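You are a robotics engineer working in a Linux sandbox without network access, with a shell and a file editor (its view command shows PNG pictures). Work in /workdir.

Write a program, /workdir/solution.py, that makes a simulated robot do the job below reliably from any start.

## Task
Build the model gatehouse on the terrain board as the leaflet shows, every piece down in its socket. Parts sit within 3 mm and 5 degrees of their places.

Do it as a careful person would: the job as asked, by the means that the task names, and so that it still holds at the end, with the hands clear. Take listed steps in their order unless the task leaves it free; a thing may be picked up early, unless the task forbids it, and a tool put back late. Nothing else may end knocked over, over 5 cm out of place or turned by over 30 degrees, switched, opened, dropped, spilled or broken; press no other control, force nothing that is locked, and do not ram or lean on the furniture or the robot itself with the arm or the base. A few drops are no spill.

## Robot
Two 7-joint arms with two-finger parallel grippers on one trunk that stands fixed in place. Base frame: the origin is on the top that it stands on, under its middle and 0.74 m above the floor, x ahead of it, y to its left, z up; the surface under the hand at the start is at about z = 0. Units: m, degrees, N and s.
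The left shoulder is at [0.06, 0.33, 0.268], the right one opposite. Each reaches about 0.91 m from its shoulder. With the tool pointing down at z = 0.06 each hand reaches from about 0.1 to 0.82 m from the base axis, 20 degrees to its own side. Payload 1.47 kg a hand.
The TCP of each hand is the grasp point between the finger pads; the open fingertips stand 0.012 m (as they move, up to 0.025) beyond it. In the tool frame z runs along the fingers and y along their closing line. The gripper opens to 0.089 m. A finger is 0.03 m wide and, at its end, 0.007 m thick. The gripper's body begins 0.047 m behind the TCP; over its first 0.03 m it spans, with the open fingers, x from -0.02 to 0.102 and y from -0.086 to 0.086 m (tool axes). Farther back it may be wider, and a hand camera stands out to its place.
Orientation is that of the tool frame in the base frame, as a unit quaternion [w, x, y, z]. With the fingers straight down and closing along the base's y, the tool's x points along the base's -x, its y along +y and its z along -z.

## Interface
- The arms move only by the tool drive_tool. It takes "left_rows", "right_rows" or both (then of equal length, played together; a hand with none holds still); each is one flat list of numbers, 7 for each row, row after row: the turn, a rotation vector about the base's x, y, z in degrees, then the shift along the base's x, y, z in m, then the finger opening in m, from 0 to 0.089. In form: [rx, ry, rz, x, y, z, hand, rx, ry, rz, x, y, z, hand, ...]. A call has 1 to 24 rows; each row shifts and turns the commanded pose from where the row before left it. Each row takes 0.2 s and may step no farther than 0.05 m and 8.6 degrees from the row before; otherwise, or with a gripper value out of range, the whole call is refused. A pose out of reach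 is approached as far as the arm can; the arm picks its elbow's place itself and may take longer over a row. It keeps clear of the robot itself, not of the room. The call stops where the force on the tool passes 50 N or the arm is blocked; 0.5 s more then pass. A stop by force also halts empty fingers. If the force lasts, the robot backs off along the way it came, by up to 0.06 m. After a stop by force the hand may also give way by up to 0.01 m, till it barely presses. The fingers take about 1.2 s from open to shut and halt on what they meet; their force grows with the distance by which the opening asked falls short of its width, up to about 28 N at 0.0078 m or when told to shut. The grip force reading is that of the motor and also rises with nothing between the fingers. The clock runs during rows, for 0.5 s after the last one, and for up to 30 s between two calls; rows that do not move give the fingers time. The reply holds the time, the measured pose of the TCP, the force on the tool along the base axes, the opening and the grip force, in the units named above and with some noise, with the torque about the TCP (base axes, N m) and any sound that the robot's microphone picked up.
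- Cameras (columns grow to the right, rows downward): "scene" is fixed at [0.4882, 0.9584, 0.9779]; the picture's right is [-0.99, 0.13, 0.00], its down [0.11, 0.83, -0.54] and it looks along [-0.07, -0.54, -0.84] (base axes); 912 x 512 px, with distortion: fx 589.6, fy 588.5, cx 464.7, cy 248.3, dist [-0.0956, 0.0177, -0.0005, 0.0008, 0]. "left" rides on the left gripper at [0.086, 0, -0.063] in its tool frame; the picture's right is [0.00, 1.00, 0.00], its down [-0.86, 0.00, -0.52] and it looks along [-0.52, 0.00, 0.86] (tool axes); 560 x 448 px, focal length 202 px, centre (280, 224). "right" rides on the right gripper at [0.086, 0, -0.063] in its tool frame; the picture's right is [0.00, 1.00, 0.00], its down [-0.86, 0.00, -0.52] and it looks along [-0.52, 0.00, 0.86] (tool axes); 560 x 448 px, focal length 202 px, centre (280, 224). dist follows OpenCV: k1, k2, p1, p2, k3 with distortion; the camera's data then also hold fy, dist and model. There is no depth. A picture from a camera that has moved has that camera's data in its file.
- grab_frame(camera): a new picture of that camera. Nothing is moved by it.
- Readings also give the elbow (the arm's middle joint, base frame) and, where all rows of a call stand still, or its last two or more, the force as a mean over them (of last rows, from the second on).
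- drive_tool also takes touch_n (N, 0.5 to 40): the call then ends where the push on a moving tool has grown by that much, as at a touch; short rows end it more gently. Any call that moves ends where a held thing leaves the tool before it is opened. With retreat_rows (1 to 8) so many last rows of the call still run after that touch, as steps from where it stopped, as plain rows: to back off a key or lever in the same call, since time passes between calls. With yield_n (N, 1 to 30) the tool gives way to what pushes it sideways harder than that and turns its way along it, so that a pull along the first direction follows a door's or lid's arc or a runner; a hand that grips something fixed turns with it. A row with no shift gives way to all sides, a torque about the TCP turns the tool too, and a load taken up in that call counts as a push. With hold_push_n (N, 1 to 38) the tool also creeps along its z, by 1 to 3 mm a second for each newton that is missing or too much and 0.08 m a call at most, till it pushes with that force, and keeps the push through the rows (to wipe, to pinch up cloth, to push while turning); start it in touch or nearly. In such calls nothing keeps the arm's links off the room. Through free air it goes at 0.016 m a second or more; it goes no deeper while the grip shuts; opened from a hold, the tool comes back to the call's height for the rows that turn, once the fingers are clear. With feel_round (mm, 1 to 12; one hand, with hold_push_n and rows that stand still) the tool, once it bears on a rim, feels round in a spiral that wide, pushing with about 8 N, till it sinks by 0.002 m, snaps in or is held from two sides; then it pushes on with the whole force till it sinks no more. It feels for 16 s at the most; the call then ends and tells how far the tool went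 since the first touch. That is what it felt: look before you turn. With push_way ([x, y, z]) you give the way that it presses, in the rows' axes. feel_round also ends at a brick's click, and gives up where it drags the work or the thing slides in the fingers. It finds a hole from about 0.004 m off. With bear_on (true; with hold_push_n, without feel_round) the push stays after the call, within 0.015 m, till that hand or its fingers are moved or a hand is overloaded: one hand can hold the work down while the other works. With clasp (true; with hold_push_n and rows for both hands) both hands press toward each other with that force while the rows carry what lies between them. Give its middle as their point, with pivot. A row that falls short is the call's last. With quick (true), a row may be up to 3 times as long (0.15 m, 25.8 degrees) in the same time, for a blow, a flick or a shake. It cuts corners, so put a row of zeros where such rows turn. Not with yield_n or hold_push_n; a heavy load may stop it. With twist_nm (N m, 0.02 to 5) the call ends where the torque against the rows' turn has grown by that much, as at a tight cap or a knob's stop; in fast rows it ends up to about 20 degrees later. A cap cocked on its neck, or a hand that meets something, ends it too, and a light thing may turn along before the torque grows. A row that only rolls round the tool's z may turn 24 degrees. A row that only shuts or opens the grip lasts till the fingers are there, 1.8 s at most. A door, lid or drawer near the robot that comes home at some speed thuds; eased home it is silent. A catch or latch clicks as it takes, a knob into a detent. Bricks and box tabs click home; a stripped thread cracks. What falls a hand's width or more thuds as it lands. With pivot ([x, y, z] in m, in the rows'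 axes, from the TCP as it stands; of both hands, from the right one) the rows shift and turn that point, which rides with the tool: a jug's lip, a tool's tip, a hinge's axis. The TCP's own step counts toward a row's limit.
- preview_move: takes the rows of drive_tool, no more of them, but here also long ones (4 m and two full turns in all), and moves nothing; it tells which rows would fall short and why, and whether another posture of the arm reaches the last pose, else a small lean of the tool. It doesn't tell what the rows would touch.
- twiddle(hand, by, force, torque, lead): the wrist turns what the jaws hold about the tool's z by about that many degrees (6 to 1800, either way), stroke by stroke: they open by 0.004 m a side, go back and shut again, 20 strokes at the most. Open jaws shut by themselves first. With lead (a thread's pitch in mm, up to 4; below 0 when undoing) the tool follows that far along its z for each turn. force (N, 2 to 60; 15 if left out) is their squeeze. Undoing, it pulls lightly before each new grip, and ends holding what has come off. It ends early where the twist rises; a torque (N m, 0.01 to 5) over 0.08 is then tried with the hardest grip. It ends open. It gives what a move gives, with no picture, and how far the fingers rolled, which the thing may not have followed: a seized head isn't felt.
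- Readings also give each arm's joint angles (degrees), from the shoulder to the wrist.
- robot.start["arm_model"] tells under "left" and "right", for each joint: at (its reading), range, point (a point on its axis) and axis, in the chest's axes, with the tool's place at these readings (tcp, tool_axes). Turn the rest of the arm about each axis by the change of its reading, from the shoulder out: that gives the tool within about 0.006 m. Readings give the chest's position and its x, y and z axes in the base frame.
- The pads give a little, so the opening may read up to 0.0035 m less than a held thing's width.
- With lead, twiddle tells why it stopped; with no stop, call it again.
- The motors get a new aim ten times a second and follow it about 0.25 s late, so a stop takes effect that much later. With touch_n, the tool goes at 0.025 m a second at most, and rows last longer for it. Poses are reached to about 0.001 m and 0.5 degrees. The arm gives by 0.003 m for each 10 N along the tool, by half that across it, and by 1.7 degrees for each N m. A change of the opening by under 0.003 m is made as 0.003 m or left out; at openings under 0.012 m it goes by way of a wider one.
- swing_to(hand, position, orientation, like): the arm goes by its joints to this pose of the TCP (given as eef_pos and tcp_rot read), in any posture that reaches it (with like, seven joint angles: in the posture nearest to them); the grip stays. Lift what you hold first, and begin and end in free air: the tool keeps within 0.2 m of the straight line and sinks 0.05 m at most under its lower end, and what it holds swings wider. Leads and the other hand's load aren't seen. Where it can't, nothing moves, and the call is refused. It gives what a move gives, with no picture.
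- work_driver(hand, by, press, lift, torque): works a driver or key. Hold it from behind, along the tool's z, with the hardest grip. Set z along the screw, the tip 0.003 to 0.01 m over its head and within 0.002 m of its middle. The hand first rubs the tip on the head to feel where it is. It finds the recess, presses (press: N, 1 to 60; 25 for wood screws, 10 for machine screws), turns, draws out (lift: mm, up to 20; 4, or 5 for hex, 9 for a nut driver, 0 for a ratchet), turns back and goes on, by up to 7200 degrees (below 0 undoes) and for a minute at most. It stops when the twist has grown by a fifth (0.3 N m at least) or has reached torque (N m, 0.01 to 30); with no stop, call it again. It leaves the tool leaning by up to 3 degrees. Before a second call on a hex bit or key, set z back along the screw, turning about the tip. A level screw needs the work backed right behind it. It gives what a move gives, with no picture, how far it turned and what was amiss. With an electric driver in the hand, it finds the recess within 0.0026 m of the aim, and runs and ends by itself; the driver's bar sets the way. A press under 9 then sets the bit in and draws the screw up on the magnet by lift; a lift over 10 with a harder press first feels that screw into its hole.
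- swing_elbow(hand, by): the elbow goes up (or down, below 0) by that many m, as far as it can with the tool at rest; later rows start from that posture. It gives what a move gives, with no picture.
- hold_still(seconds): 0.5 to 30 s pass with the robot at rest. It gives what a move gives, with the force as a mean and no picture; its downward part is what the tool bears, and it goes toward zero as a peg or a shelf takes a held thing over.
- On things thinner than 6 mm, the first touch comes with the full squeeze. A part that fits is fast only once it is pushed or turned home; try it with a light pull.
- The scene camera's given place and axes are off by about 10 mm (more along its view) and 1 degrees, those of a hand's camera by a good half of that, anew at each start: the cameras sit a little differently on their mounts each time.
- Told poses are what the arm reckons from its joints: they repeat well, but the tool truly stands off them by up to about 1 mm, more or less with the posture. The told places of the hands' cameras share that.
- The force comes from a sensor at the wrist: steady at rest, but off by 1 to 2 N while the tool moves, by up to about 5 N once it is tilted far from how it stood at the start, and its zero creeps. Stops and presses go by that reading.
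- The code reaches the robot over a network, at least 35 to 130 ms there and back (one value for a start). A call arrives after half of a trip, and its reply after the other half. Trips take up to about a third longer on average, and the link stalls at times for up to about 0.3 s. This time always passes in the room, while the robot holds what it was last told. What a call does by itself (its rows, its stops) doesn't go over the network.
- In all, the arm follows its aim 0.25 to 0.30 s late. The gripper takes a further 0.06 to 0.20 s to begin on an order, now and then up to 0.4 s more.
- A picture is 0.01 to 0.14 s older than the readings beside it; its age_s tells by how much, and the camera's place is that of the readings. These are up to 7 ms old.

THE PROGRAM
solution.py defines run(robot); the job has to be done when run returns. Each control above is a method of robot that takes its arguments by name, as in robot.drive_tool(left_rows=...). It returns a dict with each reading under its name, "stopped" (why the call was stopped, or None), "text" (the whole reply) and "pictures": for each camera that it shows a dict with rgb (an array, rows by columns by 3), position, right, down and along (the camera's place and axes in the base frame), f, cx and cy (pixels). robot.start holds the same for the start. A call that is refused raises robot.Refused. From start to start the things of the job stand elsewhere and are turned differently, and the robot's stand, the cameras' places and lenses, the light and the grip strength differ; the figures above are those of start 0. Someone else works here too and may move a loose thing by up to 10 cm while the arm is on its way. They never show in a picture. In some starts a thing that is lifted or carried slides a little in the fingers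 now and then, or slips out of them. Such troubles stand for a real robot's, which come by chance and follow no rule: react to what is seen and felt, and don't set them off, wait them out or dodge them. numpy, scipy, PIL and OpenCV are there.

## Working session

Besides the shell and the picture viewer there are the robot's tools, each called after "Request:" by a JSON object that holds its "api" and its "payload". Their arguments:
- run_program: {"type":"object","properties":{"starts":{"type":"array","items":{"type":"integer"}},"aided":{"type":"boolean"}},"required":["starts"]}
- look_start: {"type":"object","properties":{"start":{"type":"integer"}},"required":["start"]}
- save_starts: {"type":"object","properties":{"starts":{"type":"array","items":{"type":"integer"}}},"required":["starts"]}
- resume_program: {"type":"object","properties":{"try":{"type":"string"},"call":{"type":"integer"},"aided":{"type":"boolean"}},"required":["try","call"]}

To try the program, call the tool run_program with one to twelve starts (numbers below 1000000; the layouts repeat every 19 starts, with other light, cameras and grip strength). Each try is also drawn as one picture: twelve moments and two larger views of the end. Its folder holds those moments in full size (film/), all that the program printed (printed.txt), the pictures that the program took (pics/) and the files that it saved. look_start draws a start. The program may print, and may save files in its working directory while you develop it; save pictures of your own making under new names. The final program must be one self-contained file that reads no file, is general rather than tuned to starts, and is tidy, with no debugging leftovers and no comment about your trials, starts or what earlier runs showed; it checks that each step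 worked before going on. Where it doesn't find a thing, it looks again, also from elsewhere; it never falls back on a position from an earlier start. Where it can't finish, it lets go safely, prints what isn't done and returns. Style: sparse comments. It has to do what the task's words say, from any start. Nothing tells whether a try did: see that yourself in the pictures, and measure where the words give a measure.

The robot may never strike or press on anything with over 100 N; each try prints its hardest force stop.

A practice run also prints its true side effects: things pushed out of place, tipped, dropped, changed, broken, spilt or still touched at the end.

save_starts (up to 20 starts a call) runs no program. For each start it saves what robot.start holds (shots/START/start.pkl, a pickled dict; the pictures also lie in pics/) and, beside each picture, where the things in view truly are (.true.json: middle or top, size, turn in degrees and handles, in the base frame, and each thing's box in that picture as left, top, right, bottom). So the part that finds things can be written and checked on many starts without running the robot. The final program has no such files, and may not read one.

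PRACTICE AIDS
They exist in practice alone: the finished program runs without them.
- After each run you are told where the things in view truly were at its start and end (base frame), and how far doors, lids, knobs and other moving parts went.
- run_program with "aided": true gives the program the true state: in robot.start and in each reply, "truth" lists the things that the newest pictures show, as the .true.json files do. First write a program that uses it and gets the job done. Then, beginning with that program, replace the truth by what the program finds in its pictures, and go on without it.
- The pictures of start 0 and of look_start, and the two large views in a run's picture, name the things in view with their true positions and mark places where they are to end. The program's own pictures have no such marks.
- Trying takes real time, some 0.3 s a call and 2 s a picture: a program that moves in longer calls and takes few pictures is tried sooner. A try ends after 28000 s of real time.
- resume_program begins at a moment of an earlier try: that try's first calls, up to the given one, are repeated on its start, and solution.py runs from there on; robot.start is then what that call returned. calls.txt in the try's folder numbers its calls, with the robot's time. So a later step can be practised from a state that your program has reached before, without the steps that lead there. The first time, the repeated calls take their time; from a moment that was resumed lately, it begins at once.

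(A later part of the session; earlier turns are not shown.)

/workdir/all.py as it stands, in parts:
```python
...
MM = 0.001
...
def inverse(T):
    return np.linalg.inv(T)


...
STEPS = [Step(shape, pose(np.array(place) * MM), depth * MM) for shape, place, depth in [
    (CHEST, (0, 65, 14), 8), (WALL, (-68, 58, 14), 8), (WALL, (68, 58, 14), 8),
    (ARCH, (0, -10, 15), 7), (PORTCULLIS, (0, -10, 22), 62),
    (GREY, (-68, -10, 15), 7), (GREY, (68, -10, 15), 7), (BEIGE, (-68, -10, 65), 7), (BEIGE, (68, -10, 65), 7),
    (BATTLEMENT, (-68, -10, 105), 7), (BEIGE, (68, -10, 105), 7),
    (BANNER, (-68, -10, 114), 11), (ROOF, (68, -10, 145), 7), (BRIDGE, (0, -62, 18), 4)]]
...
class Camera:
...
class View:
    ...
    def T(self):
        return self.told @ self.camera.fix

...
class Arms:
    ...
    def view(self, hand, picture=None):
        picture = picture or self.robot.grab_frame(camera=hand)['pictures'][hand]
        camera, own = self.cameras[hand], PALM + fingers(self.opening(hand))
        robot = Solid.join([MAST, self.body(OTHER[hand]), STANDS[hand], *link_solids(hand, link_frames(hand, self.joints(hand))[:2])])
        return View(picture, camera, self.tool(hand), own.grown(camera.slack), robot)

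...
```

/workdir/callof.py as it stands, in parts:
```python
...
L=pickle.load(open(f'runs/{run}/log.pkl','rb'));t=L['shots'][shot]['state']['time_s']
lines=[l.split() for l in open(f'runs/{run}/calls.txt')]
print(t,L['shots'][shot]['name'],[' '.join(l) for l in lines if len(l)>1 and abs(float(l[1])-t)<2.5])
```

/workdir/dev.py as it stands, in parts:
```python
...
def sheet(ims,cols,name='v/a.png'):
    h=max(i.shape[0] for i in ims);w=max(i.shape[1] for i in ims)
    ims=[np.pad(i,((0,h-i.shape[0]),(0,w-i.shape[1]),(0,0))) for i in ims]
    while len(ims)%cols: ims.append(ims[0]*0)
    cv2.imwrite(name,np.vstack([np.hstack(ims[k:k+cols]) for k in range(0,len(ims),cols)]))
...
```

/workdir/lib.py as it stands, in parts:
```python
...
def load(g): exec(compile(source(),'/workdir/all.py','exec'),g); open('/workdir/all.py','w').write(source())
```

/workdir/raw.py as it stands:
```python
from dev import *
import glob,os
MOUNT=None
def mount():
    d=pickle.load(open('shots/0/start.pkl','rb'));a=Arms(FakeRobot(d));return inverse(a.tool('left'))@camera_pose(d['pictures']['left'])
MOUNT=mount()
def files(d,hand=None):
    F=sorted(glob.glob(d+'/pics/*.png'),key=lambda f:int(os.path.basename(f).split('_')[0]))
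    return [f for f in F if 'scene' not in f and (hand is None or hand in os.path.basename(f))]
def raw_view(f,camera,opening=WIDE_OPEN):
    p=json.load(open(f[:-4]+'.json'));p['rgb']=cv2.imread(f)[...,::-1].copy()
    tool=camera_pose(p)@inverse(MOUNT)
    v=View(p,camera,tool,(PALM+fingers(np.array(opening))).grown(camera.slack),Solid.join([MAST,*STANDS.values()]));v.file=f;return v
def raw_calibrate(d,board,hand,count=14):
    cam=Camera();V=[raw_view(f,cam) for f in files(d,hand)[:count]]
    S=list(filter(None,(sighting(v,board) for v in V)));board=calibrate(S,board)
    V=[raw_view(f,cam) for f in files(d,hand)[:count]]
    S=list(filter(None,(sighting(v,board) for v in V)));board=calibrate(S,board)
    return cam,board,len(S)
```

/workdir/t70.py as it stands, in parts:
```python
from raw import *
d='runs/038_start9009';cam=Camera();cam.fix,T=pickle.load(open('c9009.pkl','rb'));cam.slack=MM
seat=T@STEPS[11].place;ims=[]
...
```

View /workdir/v/a.png

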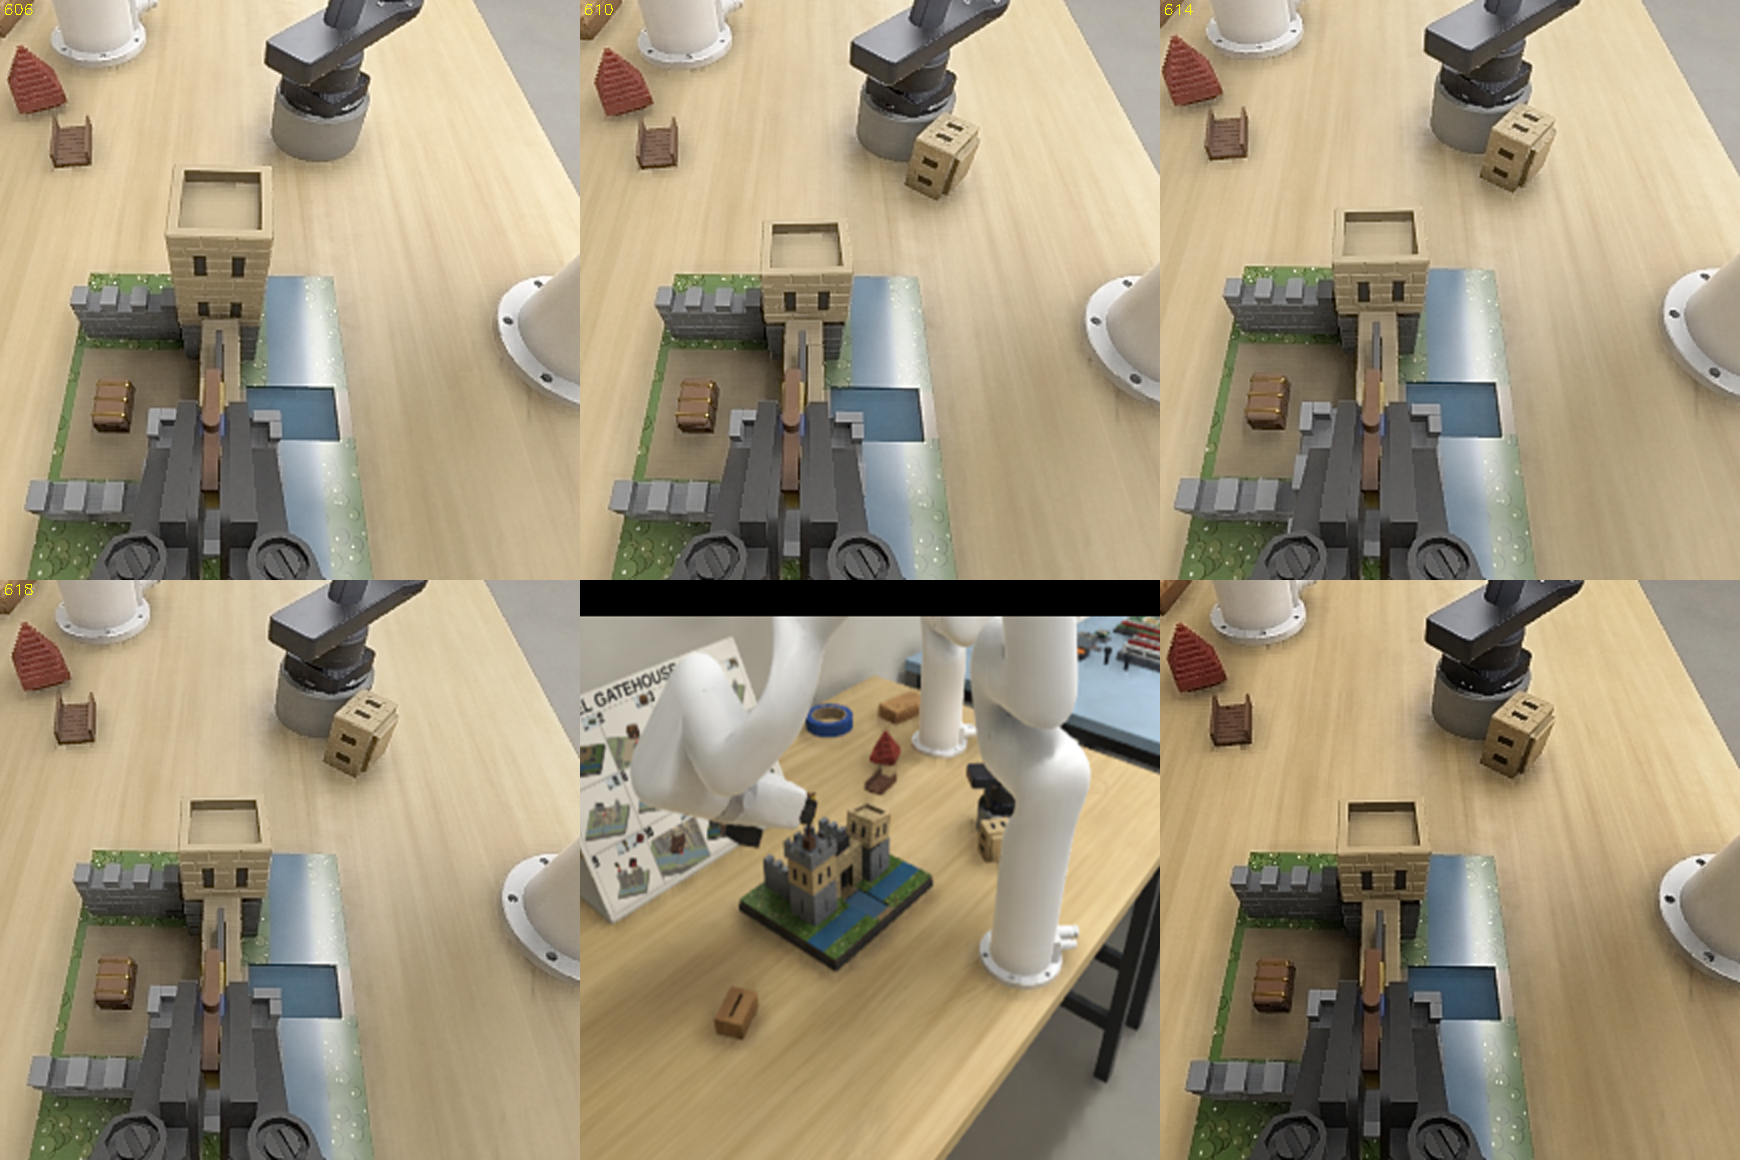

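```bash
cd /workdir && export OMP_NUM_THREADS=1 && python3 - <<'E'
from raw import *
d='runs/038_start9009';F=files(d);cam=Camera();cam.fix,T=pickle.load(open('c9009.pkl','rb'));cam.slack=MM
C=[l.split() for l in open(d+'/calls.txt')];G=[float(c[1]) for c in C if c[3]=='grab_frame']
F=F[-len(G):];sel=[(f,t) for f,t in zip(F,G) if 1110<t<1305]
ims=[]
for f,t in sel:
    im=cv2.resize(cv2.imread(f),None,fx=.6,fy=.6,interpolation=cv2.INTER_AREA);cv2.putText(im,f'{os.path.basename(f)[:-4]} {t:.0f}s',(3,14),0,.5,(0,255,255),1);ims.append(im)
    v=raw_view(f,cam);D=inverse(T@STEPS[8].place)@v.tool;print(os.path.basename(f),t,(D[:3,3]*1000).round(),D[:3,2].round(2))
sheet(ims,5)
E
awk '$2>1240 && $2<1305' runs/038_start9009/calls.txt | tr '\n' ';'
```

```text
709_left.png 1112.5 [ 13.  17. 142.] [-0.    0.01 -1.  ]
712_left.png 1119.9 [17. 71. 87.] [ 0.07  0.25 -0.97]
716_left.png 1125.4 [ 36. 122. 101.] [-0.06  0.25 -0.97]
720_left.png 1132.9 [ 24. 128. 101.] [ 0.25  0.06 -0.97]
723_left.png 1143.8 [ 76. -62. 109.] [-0.18 -0.18 -0.97]
727_left.png 1149.4 [ 28. -96. 123.] [ 0.06 -0.25 -0.97]
730_left.png 1152.7 [  41. -102.  123.] [-0.25 -0.06 -0.97]
734_left.png 1174.0 [158. -92.  89.] [ 0.18 -0.18 -0.97]
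739_left.png 1180.9 [ 199. -127.  103.] [ 0.07 -0.25 -0.97]
742_left.png 1184.0 [ 193. -134.  104.] [ 0.25 -0.07 -0.97]
750_left.png 1226.0 [ 199. -141.   70.] [ 0.  0. -1.]
753_left.png 1229.4 [ 199. -141.   30.] [ 0.  0. -1.]
764_left.png 1249.3 [ 264. -271.   83.] [-0. -0. -1.]
767_left.png 1255.0 [ 263. -271.   -1.] [-0. -0. -1.]
772_left.png 1263.2 [ 264. -271.   70.] [-0. -0. -1.]
776_left.png 1274.3 [ 296. -303.   75.] [-0.35  0.35 -0.87]
779_left.png 1278.2 [ 299. -306.   24.] [-0.35  0.35 -0.87]
788_left.png 1297.9 [ -2.   6. 117.] [-0.01 -0.87 -0.5 ]
793_left.png 1302.4 [ -2.   6. 102.] [-0.01 -0.87 -0.5 ]
706 1242.4 s swing_to;707 1244.9 s swing_to;708 1247.2 s swing_to;709 1248.2 s swing_to;710 1249.3 s hold_still;711 1249.3 s grab_frame;712 1253.8 s drive_tool;713 1254.8 s hold_still;714 1255.0 s grab_frame;715 1259.1 s drive_tool;716 1260.3 s drive_tool;717 1262.1 s drive_tool;718 1263.2 s hold_still;719 1263.2 s grab_frame;720 1271.6 s drive_tool;721 1273.2 s swing_to;722 1274.3 s hold_still;723 1274.3 s grab_frame;724 1277.1 s drive_tool;725 1278.2 s hold_still;726 1278.2 s grab_frame;727 1282.1 s drive_tool;728 1284.1 s drive_tool;729 1286.1 s drive_tool;730 1289.6 s swing_to;731 1292.0 s swing_to;732 1294.5 s swing_to;733 1296.8 s swing_to;734 1297.8 s hold_still;735 1297.9 s grab_frame;736 1300.4 s drive_tool;737 1301.2 s drive_tool;738 1302.3 s hold_still;739 1302.4 s grab_frame;740 1304.3 s drive_tool;
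```

View /workdir/v/a.png

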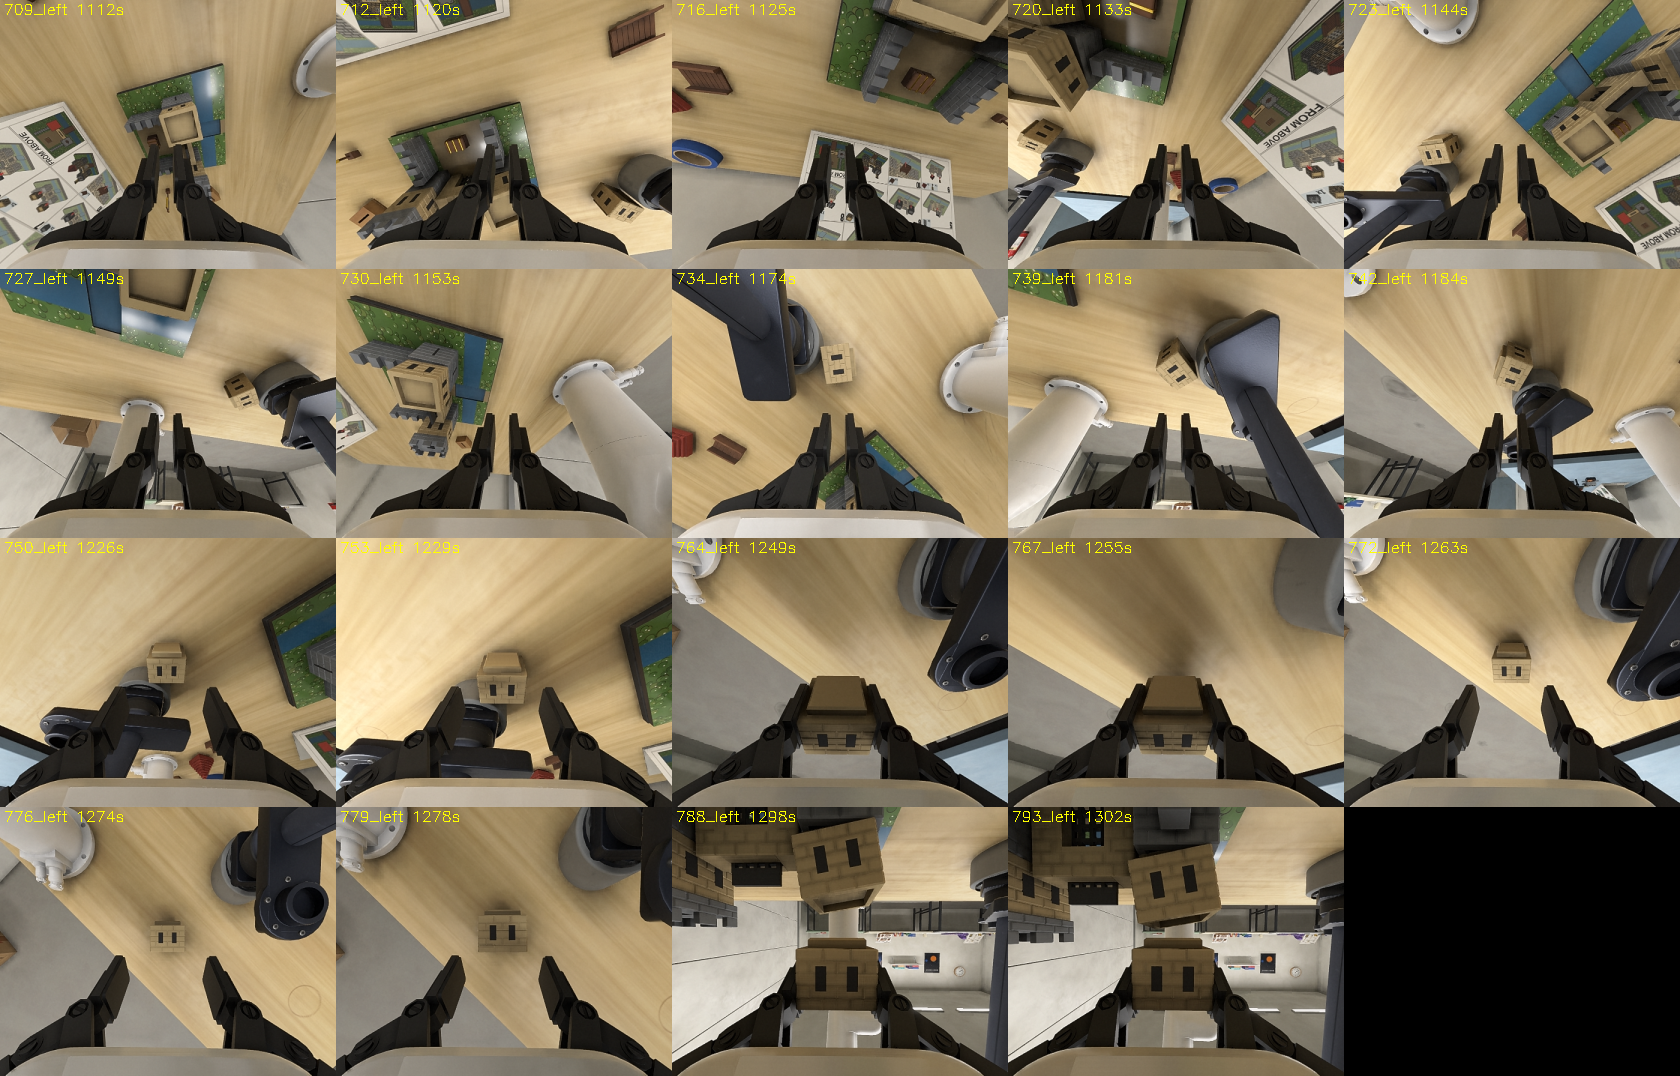

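```bash
cd /workdir && cat > probe.py <<'E'
import pickle
def run(robot):
    s = robot.start
    print(s['time_s'], s['stopped'], [s[k] for k in ('left_joint angles', 'right_joint angles', 'left_grip_width', 'left_contact_force')])
    r = robot.grab_frame(camera='scene')
    for t in r.get('truth') or []:
        if 'beige' in t['name'] or 'banner' in t['name']: print(t['name'], t['centre'], t['yaw'], t['foot_top_z'])
E
cp probe.py solution.py
```

```text
(no output)
```

Request:
{"api": "resume_program", "payload": {"try": "038_start9009", "call": 729, "aided": true}}

```text
start 9009: the program ran to its end; ended at 1286 s after 1 calls; force stops 0; side effects: gh high1 is still touched; picture: runs/039_start9009/film.png
truly, at the start (base frame, m): grey tower storey middle [0.573, 0.233, 0.029], turned 123.0 degrees; grey tower storey middle [0.269, -0.055, 0.029], turned 152.0 degrees; beige tower storey middle [0.579, 0.55, 0.024], turned 80.0 degrees; beige tower storey middle [0.079, 0.179, 0.024], turned -68.0 degrees; beige tower storey middle [0.158, -0.04, 0.024], turned 146.0 degrees; battlement middle [0.718, 0.258, 0.015], turned 166.0 degrees; yellow banner middle [0.592, 0.401, 0.039], turned -128.0 degrees; red roof middle [0.192, -0.273, 0.029], turned 160.0 degrees; gate arch middle [0.514, 0.302, 0.035], turned 105.0 degrees; portcullis middle [0.486, 0.402, 0.044], turned -110.0 degrees; curtain wall middle [0.63, 0.497, 0.027], turned -36.0 degrees; curtain wall middle [0.078, -0.095, 0.027], turned -136.0 degrees; wooden bridge middle [0.214, -0.171, 0.009], turned -37.0 degrees; gatehouse leaflet middle [0.611, -0.023, 0.133], turned -137.0 degrees; terrain board middle [0.329, 0.166, 0.011], turned -135.0 degrees; slotted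 block middle [0.487, 0.402, 0.012], turned -110.0 degrees
truly, at the end (base frame, m): grey tower storey middle [0.273, 0.126, 0.044], turned 45.0 degrees; grey tower storey middle [0.37, 0.222, 0.044], turned -135.0 degrees; beige tower storey middle [0.273, 0.127, 0.093], turned 47.0 degrees; beige tower storey middle [-0.11, 0.129, 0.137], turned -5.0 degrees; beige tower storey middle [0.371, 0.222, 0.089], turned 45.0 degrees; battlement middle [0.372, 0.222, 0.12], turned 135.0 degrees; yellow banner middle [0.553, 0.264, 0.039], turned 45.0 degrees; red roof middle [0.192, -0.273, 0.029], turned 160.0 degrees; gate arch middle [0.322, 0.174, 0.05], turned -134.0 degrees; portcullis middle [0.322, 0.174, 0.062], turned -134.0 degrees; curtain wall middle [0.321, 0.078, 0.041], turned -135.0 degrees; curtain wall middle [0.417, 0.173, 0.041], turned -135.0 degrees; wooden bridge middle [0.214, -0.171, 0.009], turned -37.0 degrees; treasure chest middle [0.374, 0.121, 0.028], turned -135.0 degrees; gatehouse leaflet middle [0.611, -0.023, 0.133], turned -137.0 degrees; masking tape middle [0.304, -0.445, 0.013], turned -120.0 degrees
1286.1 None [[136.4, -11.4, 9.2, 143.7, -15.6, 73.7, 153.0], [14.8, -20.4, 0.1, 114.2, 0.2, 86.2, -0.3], 0.052, [0.3, -1.2, 0.6]]
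beige tower storey [0.273, 0.127, 0.093] 47.0 [0.065, 0.12]
beige tower storey [0.371, 0.222, 0.089] 45.0 [0.065, 0.112]
yellow banner [0.553, 0.264, 0.039] 45.0 [0.0, 0.078]
```

```bash
cd /workdir && ls && wc -l src/* && cat build.py && diff -r src src_bak_0700 | head -150
```

```text
__pycache__
all.py
ba.py
base.py
base18.txt
build.py
c9009.pkl
cal8.pkl
callof.py
caps.txt
cu.py
cu2.py
cu3.py
dev.py
dims.py
dims2.py
e1.py
e2.py
edit.py
ex.py
exp_b5.py
exp_cfg.py
exp_cfg_drop.py
exp_go.py
exp_head.py
exp_ins.py
fix8.pkl
held_all.pkl
held_stats.pkl
hull.py
kin.py
l5.pkl
leaf.py
leaf2.py
lib.py
mem.py
n.sh
new18.txt
o1.txt
o2.txt
old
ortho0.py
ov.py
pics
probe.py
raw.py
refit.py
runs
seat_stats.pkl
shots
slips.py
solution.py
src
src_bak_0011
src_bak_0040
src_bak_0200
src_bak_0500
src_bak_0640
src_bak_0700
src_bak_1135
src_bak_2200
src_bak_2234
start0
t1.py
t10.py
t11.py
t12.py
t13.py
t14.py
t15.py
t16.py
t17.py
t18.py
t19.py
t2.py
t20.py
t21.py
t22.py
t23.py
t24.py
t25.py
t26.py
t27.py
t28.py
t29.py
t3.py
t30.py
t31.py
t32.py
t33.py
t34.py
t35.py
t36.py
t37.py
t38.py
t39.py
t4.py
t40.py
t41.py
t42.py
t43.py
t44.py
t45.py
t46.py
t47.py
t48.py
t49.py
t5.py
t50.py
t51.py
t52.py
t53.py
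t54.py
t55.py
t56.py
t57.py
t58.py
t59.py
t6.py
t60.py
t61.py
t62.py
t63.py
t64.py
t65.py
t66.py
t67.py
t68.py
t69.py
t7.py
t70.py
t8.py
t9.py
tail_arm.py
tail_dbg.py
tail_drop.py
tail_grip.py
tail_log.py
tail_self.py
tail_survey.py
tr.py
v
vis0.py
votes.pkl
   176 src/a_head.py
   126 src/b_arm.py
   165 src/c_kit.py
   274 src/d_vision.py
   189 src/e_motion.py
   552 src/f_survey.py
   199 src/g_plan.py
   385 src/h_build.py
  2066 total
import sys,lib
s=lib.source()
for f in sys.argv[1:]: s+=open(f).read()
open('/workdir/solution.py','w').write(s.rstrip()+'\n')
compile(s,'x','exec');print(len(s.splitlines()),'lines')
diff -r src/c_kit.py src_bak_0700/c_kit.py
101,106d100
<     def astray(self, seat):
<         """Whether it is well off its seat, or shifted and lifted enough to hang on the socket's rim."""
<         lift = (apply(self.T, self.shape.corners) - apply(seat, self.shape.corners))[:, 2].max()
<         hangs = length((self.T - seat)[:2, 3]) > 1.6 * MM and lift > 2.5 * MM
<         return hangs or np.greater(self.off(seat), (2.8 * MM, 4 * DEG)).any()
< 
diff -r src/h_build.py src_bak_0700/h_build.py
7d6
< SHALLOW = 0.005  # In a socket that is less deep, the hand's height cannot tell the floor from the rim.
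164,165c163
<             short = (arms.tool(hand) - seated)[2, 3]
<             if host_of(n) is None and short < depth + 1.5 * MM and (depth < SHALLOW or touched and short > home):
---
>             if touched and host_of(n) is None and home < (arms.tool(hand) - seated)[2, 3] < depth + 1.5 * MM:
239,241c237,238
<         tilts = np.minimum(rim / piece.shape.size[[1, 0]], 9 * DEG)
<         starts = [raised(piece.T, rim)] + [raised(piece.T, rim / 2) @ pose(R=rot(axis, sign * tilts[axis]))
<                                            for axis in (0, 1) for sign in (-1, 1)]
---
>         starts = [raised(piece.T, rim)] + [raised(piece.T, rim / 2) @ pose(R=rot(axis, angle * DEG))
>                                            for axis in (0, 1) for angle in (-9, 9)]
245c242
<         rivals = [merit(fit, views, others) - 0.04 for fit in fits if fit.astray(self.seat(n))]
---
>         rivals = [merit(fit, views, others) - 0.04 for fit in fits if np.greater(fit.off(down.T), (2.5 * MM, 4 * DEG)).any()]
301c298
<                 if not thing.astray(self.seat(n)):
---
>                 if np.less(thing.off(self.seat(n)), (2.5 * MM, 4 * DEG)).all():
```

```bash
cd /workdir && cat src/h_build.py
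```

```text
# ---------------------------------------------------------------- building

HOVER = 0.005
GUIDED = 0.045  # A piece that is this far in a deep slot may be let go; it slides home by itself.
SHALLOW = 0.005  # In a socket that is less deep, the hand's height cannot tell the floor from the rim.
NUDGES = np.array([(0, 0), (0, 0), (0, 0), (1.2, 0), (-1.2, 0), (0, 1), (0, -1), (2.4, 0), (-2.4, 0)]) * MM
AWKWARD = 7
PATIENCE = 30
CIRCLES = (2, 3, 5, 5)


def host_of(n):
    """The step whose piece has the socket for piece n; None for the board."""
    return max((k for k in range(n) if np.allclose(STEPS[k].place[:2, 3], STEPS[n].place[:2, 3])), default=None)


class Builder:
    def __init__(self, robot):
        self.arms = Arms(robot)
        self.table = Table(self.arms)
        self.move, self.goal, self.checked = None, None, True
        self.searches = Counter()

    def due(self):
        return [n for n in range(len(STEPS)) if n not in self.table.placed]

    def seat(self, n):
        """Where piece n belongs, given how the piece that bears it sits."""
        host = host_of(n)
        if host is None:
            return self.table.board.T @ STEPS[n].place
        return self.table.placed[host].T @ inverse(STEPS[host].place) @ STEPS[n].place

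    def plan(self, n, pieces):
        """A move for one of the pieces, if there is any, and whether it leads straight to the socket."""
        table, seat = self.table, Thing(STEPS[n].shape, self.seat(n))
        for play in (LEEWAY, RELEASE):
            ends = [(Station(table, piece, [piece], play), piece.shape is seat.shape and Station(table, seat, [piece], RELEASE))
                    for piece in pieces]
            moves = [(move, True) for source, socket in ends if socket and (move := best_move(source, socket, 12))]
            if all(move.cost > AWKWARD for move, _ in moves):
                moves += [(move, False) for source, socket in ends if (move := detour(source, socket))]
            if moves:
                return min(moves, key=lambda option: option[0].cost)
        return None, False

    def approach(self, *goals, step=0.02, touch=5):
        if self.arms.drive(self.move.hand, *goals, step=step, touch_n=touch):
            raise Trouble('the hand met something')

    def withdraw(self):
        arms, hand, room = self.arms, self.move.hand, self.table.room()
        if arms.loaded_gripper(hand).at(arms.tool(hand)).gap(room) < MARGIN - 0.003:
            away = backed(arms.tool(hand), 0 if arms.held[hand] else self.move.source.grasps.depths[self.move.take])
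            arms.drive(hand, away, raised(away, rise(arms.loaded_gripper(hand).at(away), room)))

    def come_to_piece(self):
        """Brings the fingers up to the piece, with a look on the way. From then on its place is in doubt."""
        arms, table, (_, hand, source, k, _, _) = self.arms, self.table, self.move
        piece, grasp, depth = source.piece, source.grasps.tools[k], source.grasps.depths[k]
        self.goal = source.tools[k]
        arms.grip(hand, source.openings[k])
        table.go(hand, source.reach(hand, k).empty)
        table.check_round(piece, table.picture(hand))
        self.approach(backed(piece.T @ grasp, depth + 0.01))
        table.check_round(piece, table.picture(hand))
        table.lose(piece)
        return backed(piece.T @ grasp, depth), piece.T @ grasp

    def slide(self, piece):
        arms, table = self.arms, self.table
        self.move = drag(table, piece)
        if not self.move:
            table.lose(piece)
            raise Trouble(f'there is no way to take the {piece.shape.name}')
        hand, shift = self.move.hand, pose(self.move.target.piece.middle - piece.middle)
        before, tool = self.come_to_piece()
        arms.drive(hand, before, tool, raised(tool, -0.006), step=0.003, touch_n=2)
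        arms.drive(hand, shift @ arms.tool(hand), step=0.005, hold_push_n=4)
        piece.T, self.checked = shift @ piece.T, False

    def take(self):
        arms, table, (_, hand, source, k, _, leave) = self.arms, self.table, self.move
        piece, grasp, width = source.piece, source.grasps.tools[k], source.grasps.widths[k]
        self.approach(*self.come_to_piece(), step=0.004, touch=4)
        tips = apply(piece.T @ grasp, np.array([(x, 0, tip_reach(width)) for x in (-0.015, 0.015)]))
        if 0 < tips[:, 2].min() - apply(piece.T, piece.shape.corners)[:, 2].min() < 3.5 * MM and arms.tool(hand)[2, 2] < -0.9:
            # A flat piece is only caught if the fingertips close right along the ground.
            arms.drive(hand, raised(arms.tool(hand), -0.01), step=0.001, touch_n=2)
            arms.drive(hand, backed(arms.tool(hand), tip_reach(width) - tip_reach(arms.opening(hand))))
        arms.grip(hand, 0)
        if abs(arms.opening(hand) - width) > 0.002:
            arms.grip(hand, source.openings[k])
            raise Trouble(f'the fingers did not close on the {piece.shape.name} as they should')
        table.lost.remove(piece)
        miss = inverse(arms.tool(hand)) @ piece.T @ grasp
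        miss = pose(miss[:3, 3] * [1, 0, 1], rot(1, turn_between(np.eye(4), miss)[1]))
        arms.held[hand], arms.grasped = Thing(piece.shape, miss @ inverse(source.grasps.tools[leave])), width
        self.withdraw()

    def see_held(self, view):
        """Where the view shows the held piece. It can have slid down, or turned, between the pads."""
        held, tool, others = self.arms.held[self.move.hand], view.tool, self.table.things()
        sideways = unit(np.cross(tool[:3, 1], UP))
        pads = pose(apply(tool, 0.01 * UP), np.column_stack([sideways, tool[:3, 1], np.cross(sideways, tool[:3, 1])]))
        kept = tool @ held.T
        pitched = pads @ pose(R=rot(1, np.arange(-24, 25, 3) * DEG)) @ inverse(pads) @ kept
        options = [(0, kept, 0.6, 0.2)]
        for starts, aside, doubt, *play in (([kept], 0, 0.04, 0.6, 0.1), (pitched, 0, 0.04, 2, 0.1),
                                            (pitched, np.arange(-12, 13, 1.5), 0.06, 2, 1)):
            slides = grid(aside * MM, np.arange(-30, 10) * MM).reshape(-1, 3) @ pads[:3, [0, 2, 1]].T
            found = [(score, doubt + 0.17 * apart(T, kept)[1], T) for score, T in search(held.shape, starts, slides, [view], others)]
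            options += [(*option[1:], *play) for option in sorted(found, key=lambda option: option[1] - option[0])[:3]]
        fits = [Thing(held.shape, T) for _, T, _, _ in options]
        for fit, (_, _, pitch, aside) in zip(fits, options):
            fit.T = align([fit], [view], others, pads, (0.3, pitch, 0.5, aside, 1, 1.5), (3, 2, 1.5)) @ fit.T
        worth = np.minimum(coverage(fits, view, others) / 0.8, 1) * [merit(fit, [view], others) for fit in fits]
        worth -= [doubt for doubt, *_ in options]
        best = np.argmax(worth) if max(worth) > 0.35 else 0
        if best:
            held.T = inverse(tool) @ fits[best].T
        return fits[best]

    def aim(self, n):
        """The tool's pose with the held piece in its socket, as a picture from here has it."""
        table, view = self.table, self.table.picture(self.move.hand)
        held = self.see_held(view)
        rim = raised(self.seat(n), STEPS[n].depth)[:3, 3]
        seat = table.see_model(view, rim, [held])
        if host := table.placed.get(host_of(n)):
            seen = Thing(host.shape, seat @ host.T)
            seat = align([seen], [view], table.things([host]) + [held], pose(rim), (0, 0, 1, 1, 1, 0.5), (3, 2, 1.5)) @ seat
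        seat = raised(level(raised(seat @ self.seat(n), STEPS[n].depth)), -STEPS[n].depth)
        return seat @ inverse(held.T) @ view.tool

    def has_room(self, tool):
        return gripper(self.arms.opening(self.move.hand)).at(tool).gap(self.table.room(unseen_height=-TOUCHING)) > 0.5 * MM

    def hover(self, goal, height):
        arms, hand = self.arms, self.move.hand
        tool, above = arms.tool(hand), raised(goal, height)
        if (above - tool)[2, 3] > 0:
            arms.drive(hand, raised(tool, (above - tool)[2, 3]))
        elif arms.drive(hand, raised(above, (tool - above)[2, 3]), above, touch_n=4):
            arms.drive(hand, raised(arms.tool(hand), 0.01))

    def insert(self, n):
        arms, hand, depth = self.arms, self.move.hand, STEPS[n].depth
        seated, home = self.aim(n), min(depth / 2, 0.0035) + max(depth - GUIDED, 0)
        for along, across in NUDGES:
            for _ in range(3):
                if not self.has_room(raised(seated, max(depth - GUIDED, MM))):
                    raise Trouble(f'the {STEPS[n].shape.name} sits badly in the fingers')
                self.hover(seated, depth + HOVER)
                seated = self.aim(n)
                if np.less(apart(arms.tool(hand), raised(seated, depth + HOVER)), (3 * MM, 3 * DEG)).all():
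                    break
            goal = pose(along * np.cross(seated[:3, 1], UP) + across * seated[:3, 1]) @ seated
            above = raised(goal, max((arms.tool(hand) - goal)[2, 3] - 2 * MM, depth + 2 * MM))
            touched = arms.drive(hand, above, raised(goal, -2 * MM), step=0.0015, touch_n=3)
            seated = self.aim(n)
            short = (arms.tool(hand) - seated)[2, 3]
            if host_of(n) is None and short < depth + 1.5 * MM and (depth < SHALLOW or touched and short > home):
                arms.feel_round(hand)
                seated = self.aim(n)
            short = (arms.tool(hand) - seated)[2, 3]
            if short < home:
                return
            if touched and abs(short - depth) < 0.007:
                lower = short - np.clip(short, depth - 2 * MM, depth + 0.3 * MM)
                self.take_rim_height(lower)
                seated = raised(seated, lower)
        raise Trouble(f'the {STEPS[n].shape.name} does not go into its socket')

    def take_rim_height(self, lower):
        """A piece that meets the rim early hangs lower, and so farther along the camera's ray, than it seemed."""
        held, tool = self.arms.held[self.move.hand], self.arms.tool(self.move.hand)
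        ray = (held.T[:3, 3] - CAMERA) * [1, 0, 1]
        held.T = pose(ray * lower / max(-tool[2, :3] @ ray, 0.5 * length(ray))) @ held.T

    def release(self):
        arms, hand = self.arms, self.move.hand
        arms.held[hand] = None
        arms.grip(hand, min(arms.opening(hand) + RELEASE, WIDE_OPEN))
        self.withdraw()

    def place(self, n):
        table, (_, hand, _, _, socket, k) = self.table, self.move
        self.goal = socket.tools[k]
        table.go(hand, socket.reach(hand, k).laden)
        self.insert(n)
        piece = table.placed[n] = Thing(STEPS[n].shape, self.seat(n))
        self.release()
        view = table.tied(table.picture(hand), piece.middle)
        self.checked = self.tells(view, piece) and self.seated(n, piece, [view]) and bool(self.due())

    def landing(self, piece):
        """The tool's pose that leaves the held piece there, as level as the hand has room for."""
        view = self.table.picture(self.move.hand)
        held, corners = inverse(view.tool) @ self.see_held(view).T, piece.shape.corners
        for share in np.linspace(0, 1, 5):
            tool = between(piece.T @ inverse(held), self.goal, share)
            tool = raised(tool, apply(piece.T, corners)[:, 2].min() - apply(tool @ held, corners)[:, 2].min())
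            if self.has_room(raised(tool, 0.004)):
                break
        return tool

    def set_down(self, station, k):
        arms, table, hand = self.arms, self.table, self.move.hand
        piece = Thing(station.piece.shape, station.tools[k] @ inverse(station.grasps.tools[self.move.leave]))
        self.goal = station.tools[k]
        table.go(hand, station.reach(hand, k).laden)
        self.hover(self.landing(piece), 0.025)
        goal = self.landing(piece)
        arms.drive(hand, raised(goal, 0.012), raised(goal, -0.008), step=0.002, touch_n=3)
        table.loose.append(piece)
        self.release()
        table.check_round(piece, table.picture(hand))

    def put_aside(self):
        _, hand, source, take, _, leave = self.move
        count = len(source.tools)
        alike = np.arange(leave, leave + count, count // len(source.piece.shape.turns)) % count
        options = ((station, k) for station in free_stations(self.table, source.piece) for k in alike
                   if station.costs[k] < 2 + station.slant[k] and station.reach(hand, k))
        self.set_down(*next(options, (source, take)))

    def tells(self, view, piece):
        """Whether the view can tell how a piece sits. The portcullis only shows that at a slant to its face."""
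        slant = abs(unit(piece.middle - view.T[:3, 3]) @ piece.T[:3, 1])
        return share_seen(view, piece, self.table.things([piece])) > 0.25 and (piece.shape is not PORTCULLIS or 0.35 < slant < 0.9)

    def seated(self, n, piece, views):
        """Whether the views show the piece down in socket n rather than on its rim, askew or beside it."""
        others, rim = self.table.things([piece]), min(STEPS[n].depth, 0.008)
        down = settle(piece, views, others, (0, 0, 1.2, 0.7, 0.7, 0), (3, 2, 1.5))
        tilts = np.minimum(rim / piece.shape.size[[1, 0]], 9 * DEG)
        starts = [raised(piece.T, rim)] + [raised(piece.T, rim / 2) @ pose(R=rot(axis, sign * tilts[axis]))
                                           for axis in (0, 1) for sign in (-1, 1)]
        if piece.shape is PORTCULLIS:
            starts += [piece.T @ pose((0, y * MM, 0)) for y in (-19, -14, 14, 19)]
        fits = [settle(Thing(piece.shape, T), views, others, (3, 3, 3, 2, 2, 1.5)) for T in starts]
        rivals = [merit(fit, views, others) - 0.04 for fit in fits if fit.astray(self.seat(n))]
        floor = 0.3 if piece.shape is CHEST else 0.42  # The chest's bands only show when they glint.
        if merit(down, views, others) < max([floor, *rivals]):
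            return False
        piece.T = down.T
        return True

    def look_at(self, thing, side, earlier=()):
        point = thing.middle + 0.05 * UP * (thing.shape is BOARD)
        view = self.table.look(point, 0.25, earlier=earlier, way=unit(side * thing.T[:3, 1] * (thing.shape is PORTCULLIS) - UP))
        return view and self.table.tied(view, point)

    def inspect(self):
        """Looks the model over; what is no longer in its place counts as lost."""
        table, views = self.table, []
        doubted, shown = sorted(table.placed), {n: [] for n in table.placed}
        for attempt in range(8 if table.placed else 1):
            thing = table.placed[doubted[attempt % len(doubted)]] if attempt > 2 else table.board
            if view := self.look_at(thing, (-1) ** attempt, views):
                views.append(view)
                for n in doubted:
                    shown[n] += [view] * int(self.tells(view, table.placed[n]))
                doubted = [n for n in doubted if len(shown[n]) < 2 or not self.seated(n, table.placed[n], shown[n])]
                if not doubted:
                    break
        if not views:
            raise Trouble('the model cannot be looked at')
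        for n in reversed(doubted):
            if shown[n] and n not in map(host_of, table.placed) and not self.seated(n, table.placed[n], shown[n]):
                table.lost.append(table.placed.pop(n))
        self.checked = True

    def open_sockets(self, shape):
        return [n for n in self.due() if STEPS[n].shape is shape and host_of(n) not in self.due()]

    def in_slot(self, n):
        """The piece, if it has dropped into its deep slot."""
        piece = Thing(STEPS[n].shape, self.seat(n))
        views = [view for side in (-1, 1) if (view := self.look_at(piece, side)) and self.tells(view, piece)]
        piece.T = self.seat(n)
        return piece if views and self.seated(n, piece, views) else None

    def recover(self, lost):
        """Looks for a lost thing, farther afield each time. It may have ended up in its socket."""
        table, sockets, thing = self.table, self.open_sockets(lost.shape), None
        if self.searches[lost] == len(CIRCLES):
            raise Stuck(f'a {lost.shape.name} was not found')
        radii = RADII[:CIRCLES[self.searches[lost]]]
        self.searches[lost] += 1
        hints = [self.seat(n) for n in sockets]
        if lost.shape is PORTCULLIS:
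            thing = sockets and lost.off(hints[0])[0] < 0.2 and self.in_slot(sockets[0])
            hints += [block.T @ IN_BLOCK for block in table.loose if block.shape is BLOCK]
        if thing := thing or table.seek(lost, [T for T in hints if lost.off(T)[0] > 0.01], radii):
            table.regain(lost, thing)
            for n in sockets:
                if not thing.astray(self.seat(n)):
                    table.loose.remove(thing)
                    table.placed[n] = Thing(thing.shape, self.seat(n))

    def fetch(self, n):
        """Takes a piece to socket n, unless something that lies on the board has to be cleared away first."""
        table, shape = self.table, STEPS[n].shape
        over_board = Solid.boxes(BOARD.lo.min(0) + 0.01 * UP, BOARD.hi.max(0) + 0.2 * UP).at(table.board.T)
        pieces = sorted((thing for thing in table.loose if thing.bounds.gap(over_board) < 0), key=lambda thing: thing.middle[2])[-1:]
        if pieces:
            self.searches.clear()
        pieces = pieces or [thing for thing in table.loose if thing.shape is shape]
        if not pieces:
            if all(thing.shape is not shape for thing in table.lost):
                table.lost.append(Thing(shape, self.seat(n)))
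            return self.recover(next(thing for thing in table.lost if thing.shape is shape))
        self.move, straight = self.plan(n, pieces)
        if not self.move:
            return self.slide(pieces[0])
        self.take()
        if straight:
            self.place(n)
        else:
            self.set_down(self.move.target, self.move.leave)

    def get_clear(self):
        arms, hand = self.arms, self.table.active
        if self.move and hand == self.move.hand:
            self.withdraw()
            if arms.held[hand]:
                self.put_aside()
            if arms.asked[hand] == 0:
                arms.grip(hand, arms.grasped)
        self.move = self.goal = None

    def build(self):
        table, tries = self.table, Counter()
        table.survey()
        while self.due() or not self.checked:
            tries[len(table.placed)] += 1
            if tries[len(table.placed)] > PATIENCE:
                raise Stuck('too many attempts came to nothing')
            try:
                self.get_clear()
                lost = min(table.lost, key=lambda thing: self.searches[thing], default=None)
                if lost and self.searches[lost] < 1 + self.checked:
                    self.recover(lost)
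                elif not self.checked:
                    self.inspect()
                else:
                    self.fetch(self.due()[0])
            except Trouble as trouble:
                print(f'Trouble: {trouble}.')
                self.checked = False
                if isinstance(trouble, Dropped):
                    table.lost.append(trouble.piece)
                elif self.goal is not None:
                    table.bad_tools.append(self.goal)

    def finish(self):
        """Leaves nothing in the hands and gets them away from the model."""
        arms, hand = self.arms, self.table.active
        with suppress(Trouble, Stuck):
            self.get_clear()
        with suppress(Trouble, Stuck):
            if hand and arms.held[hand]:
                arms.drive(hand, raised(arms.tool(hand), -arms.tool(hand)[2, 3]), step=0.004, touch_n=3)
                self.release()
        with suppress(Stuck):
            for _ in range(3):
                with suppress(Trouble):
                    self.table.make_way()


def run(robot):
    builder = Builder(robot)
    try:
        builder.build()
    except (Trouble, Stuck) as reason:
        print(f'Giving up: {reason}.')
    builder.finish()
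    if builder.due():
        print('Not in place:', ', '.join(STEPS[n].shape.name for n in builder.due()) + '.')
    else:
        print('All pieces are in their sockets.' if builder.checked else 'All pieces are set, but the last check failed.')
```

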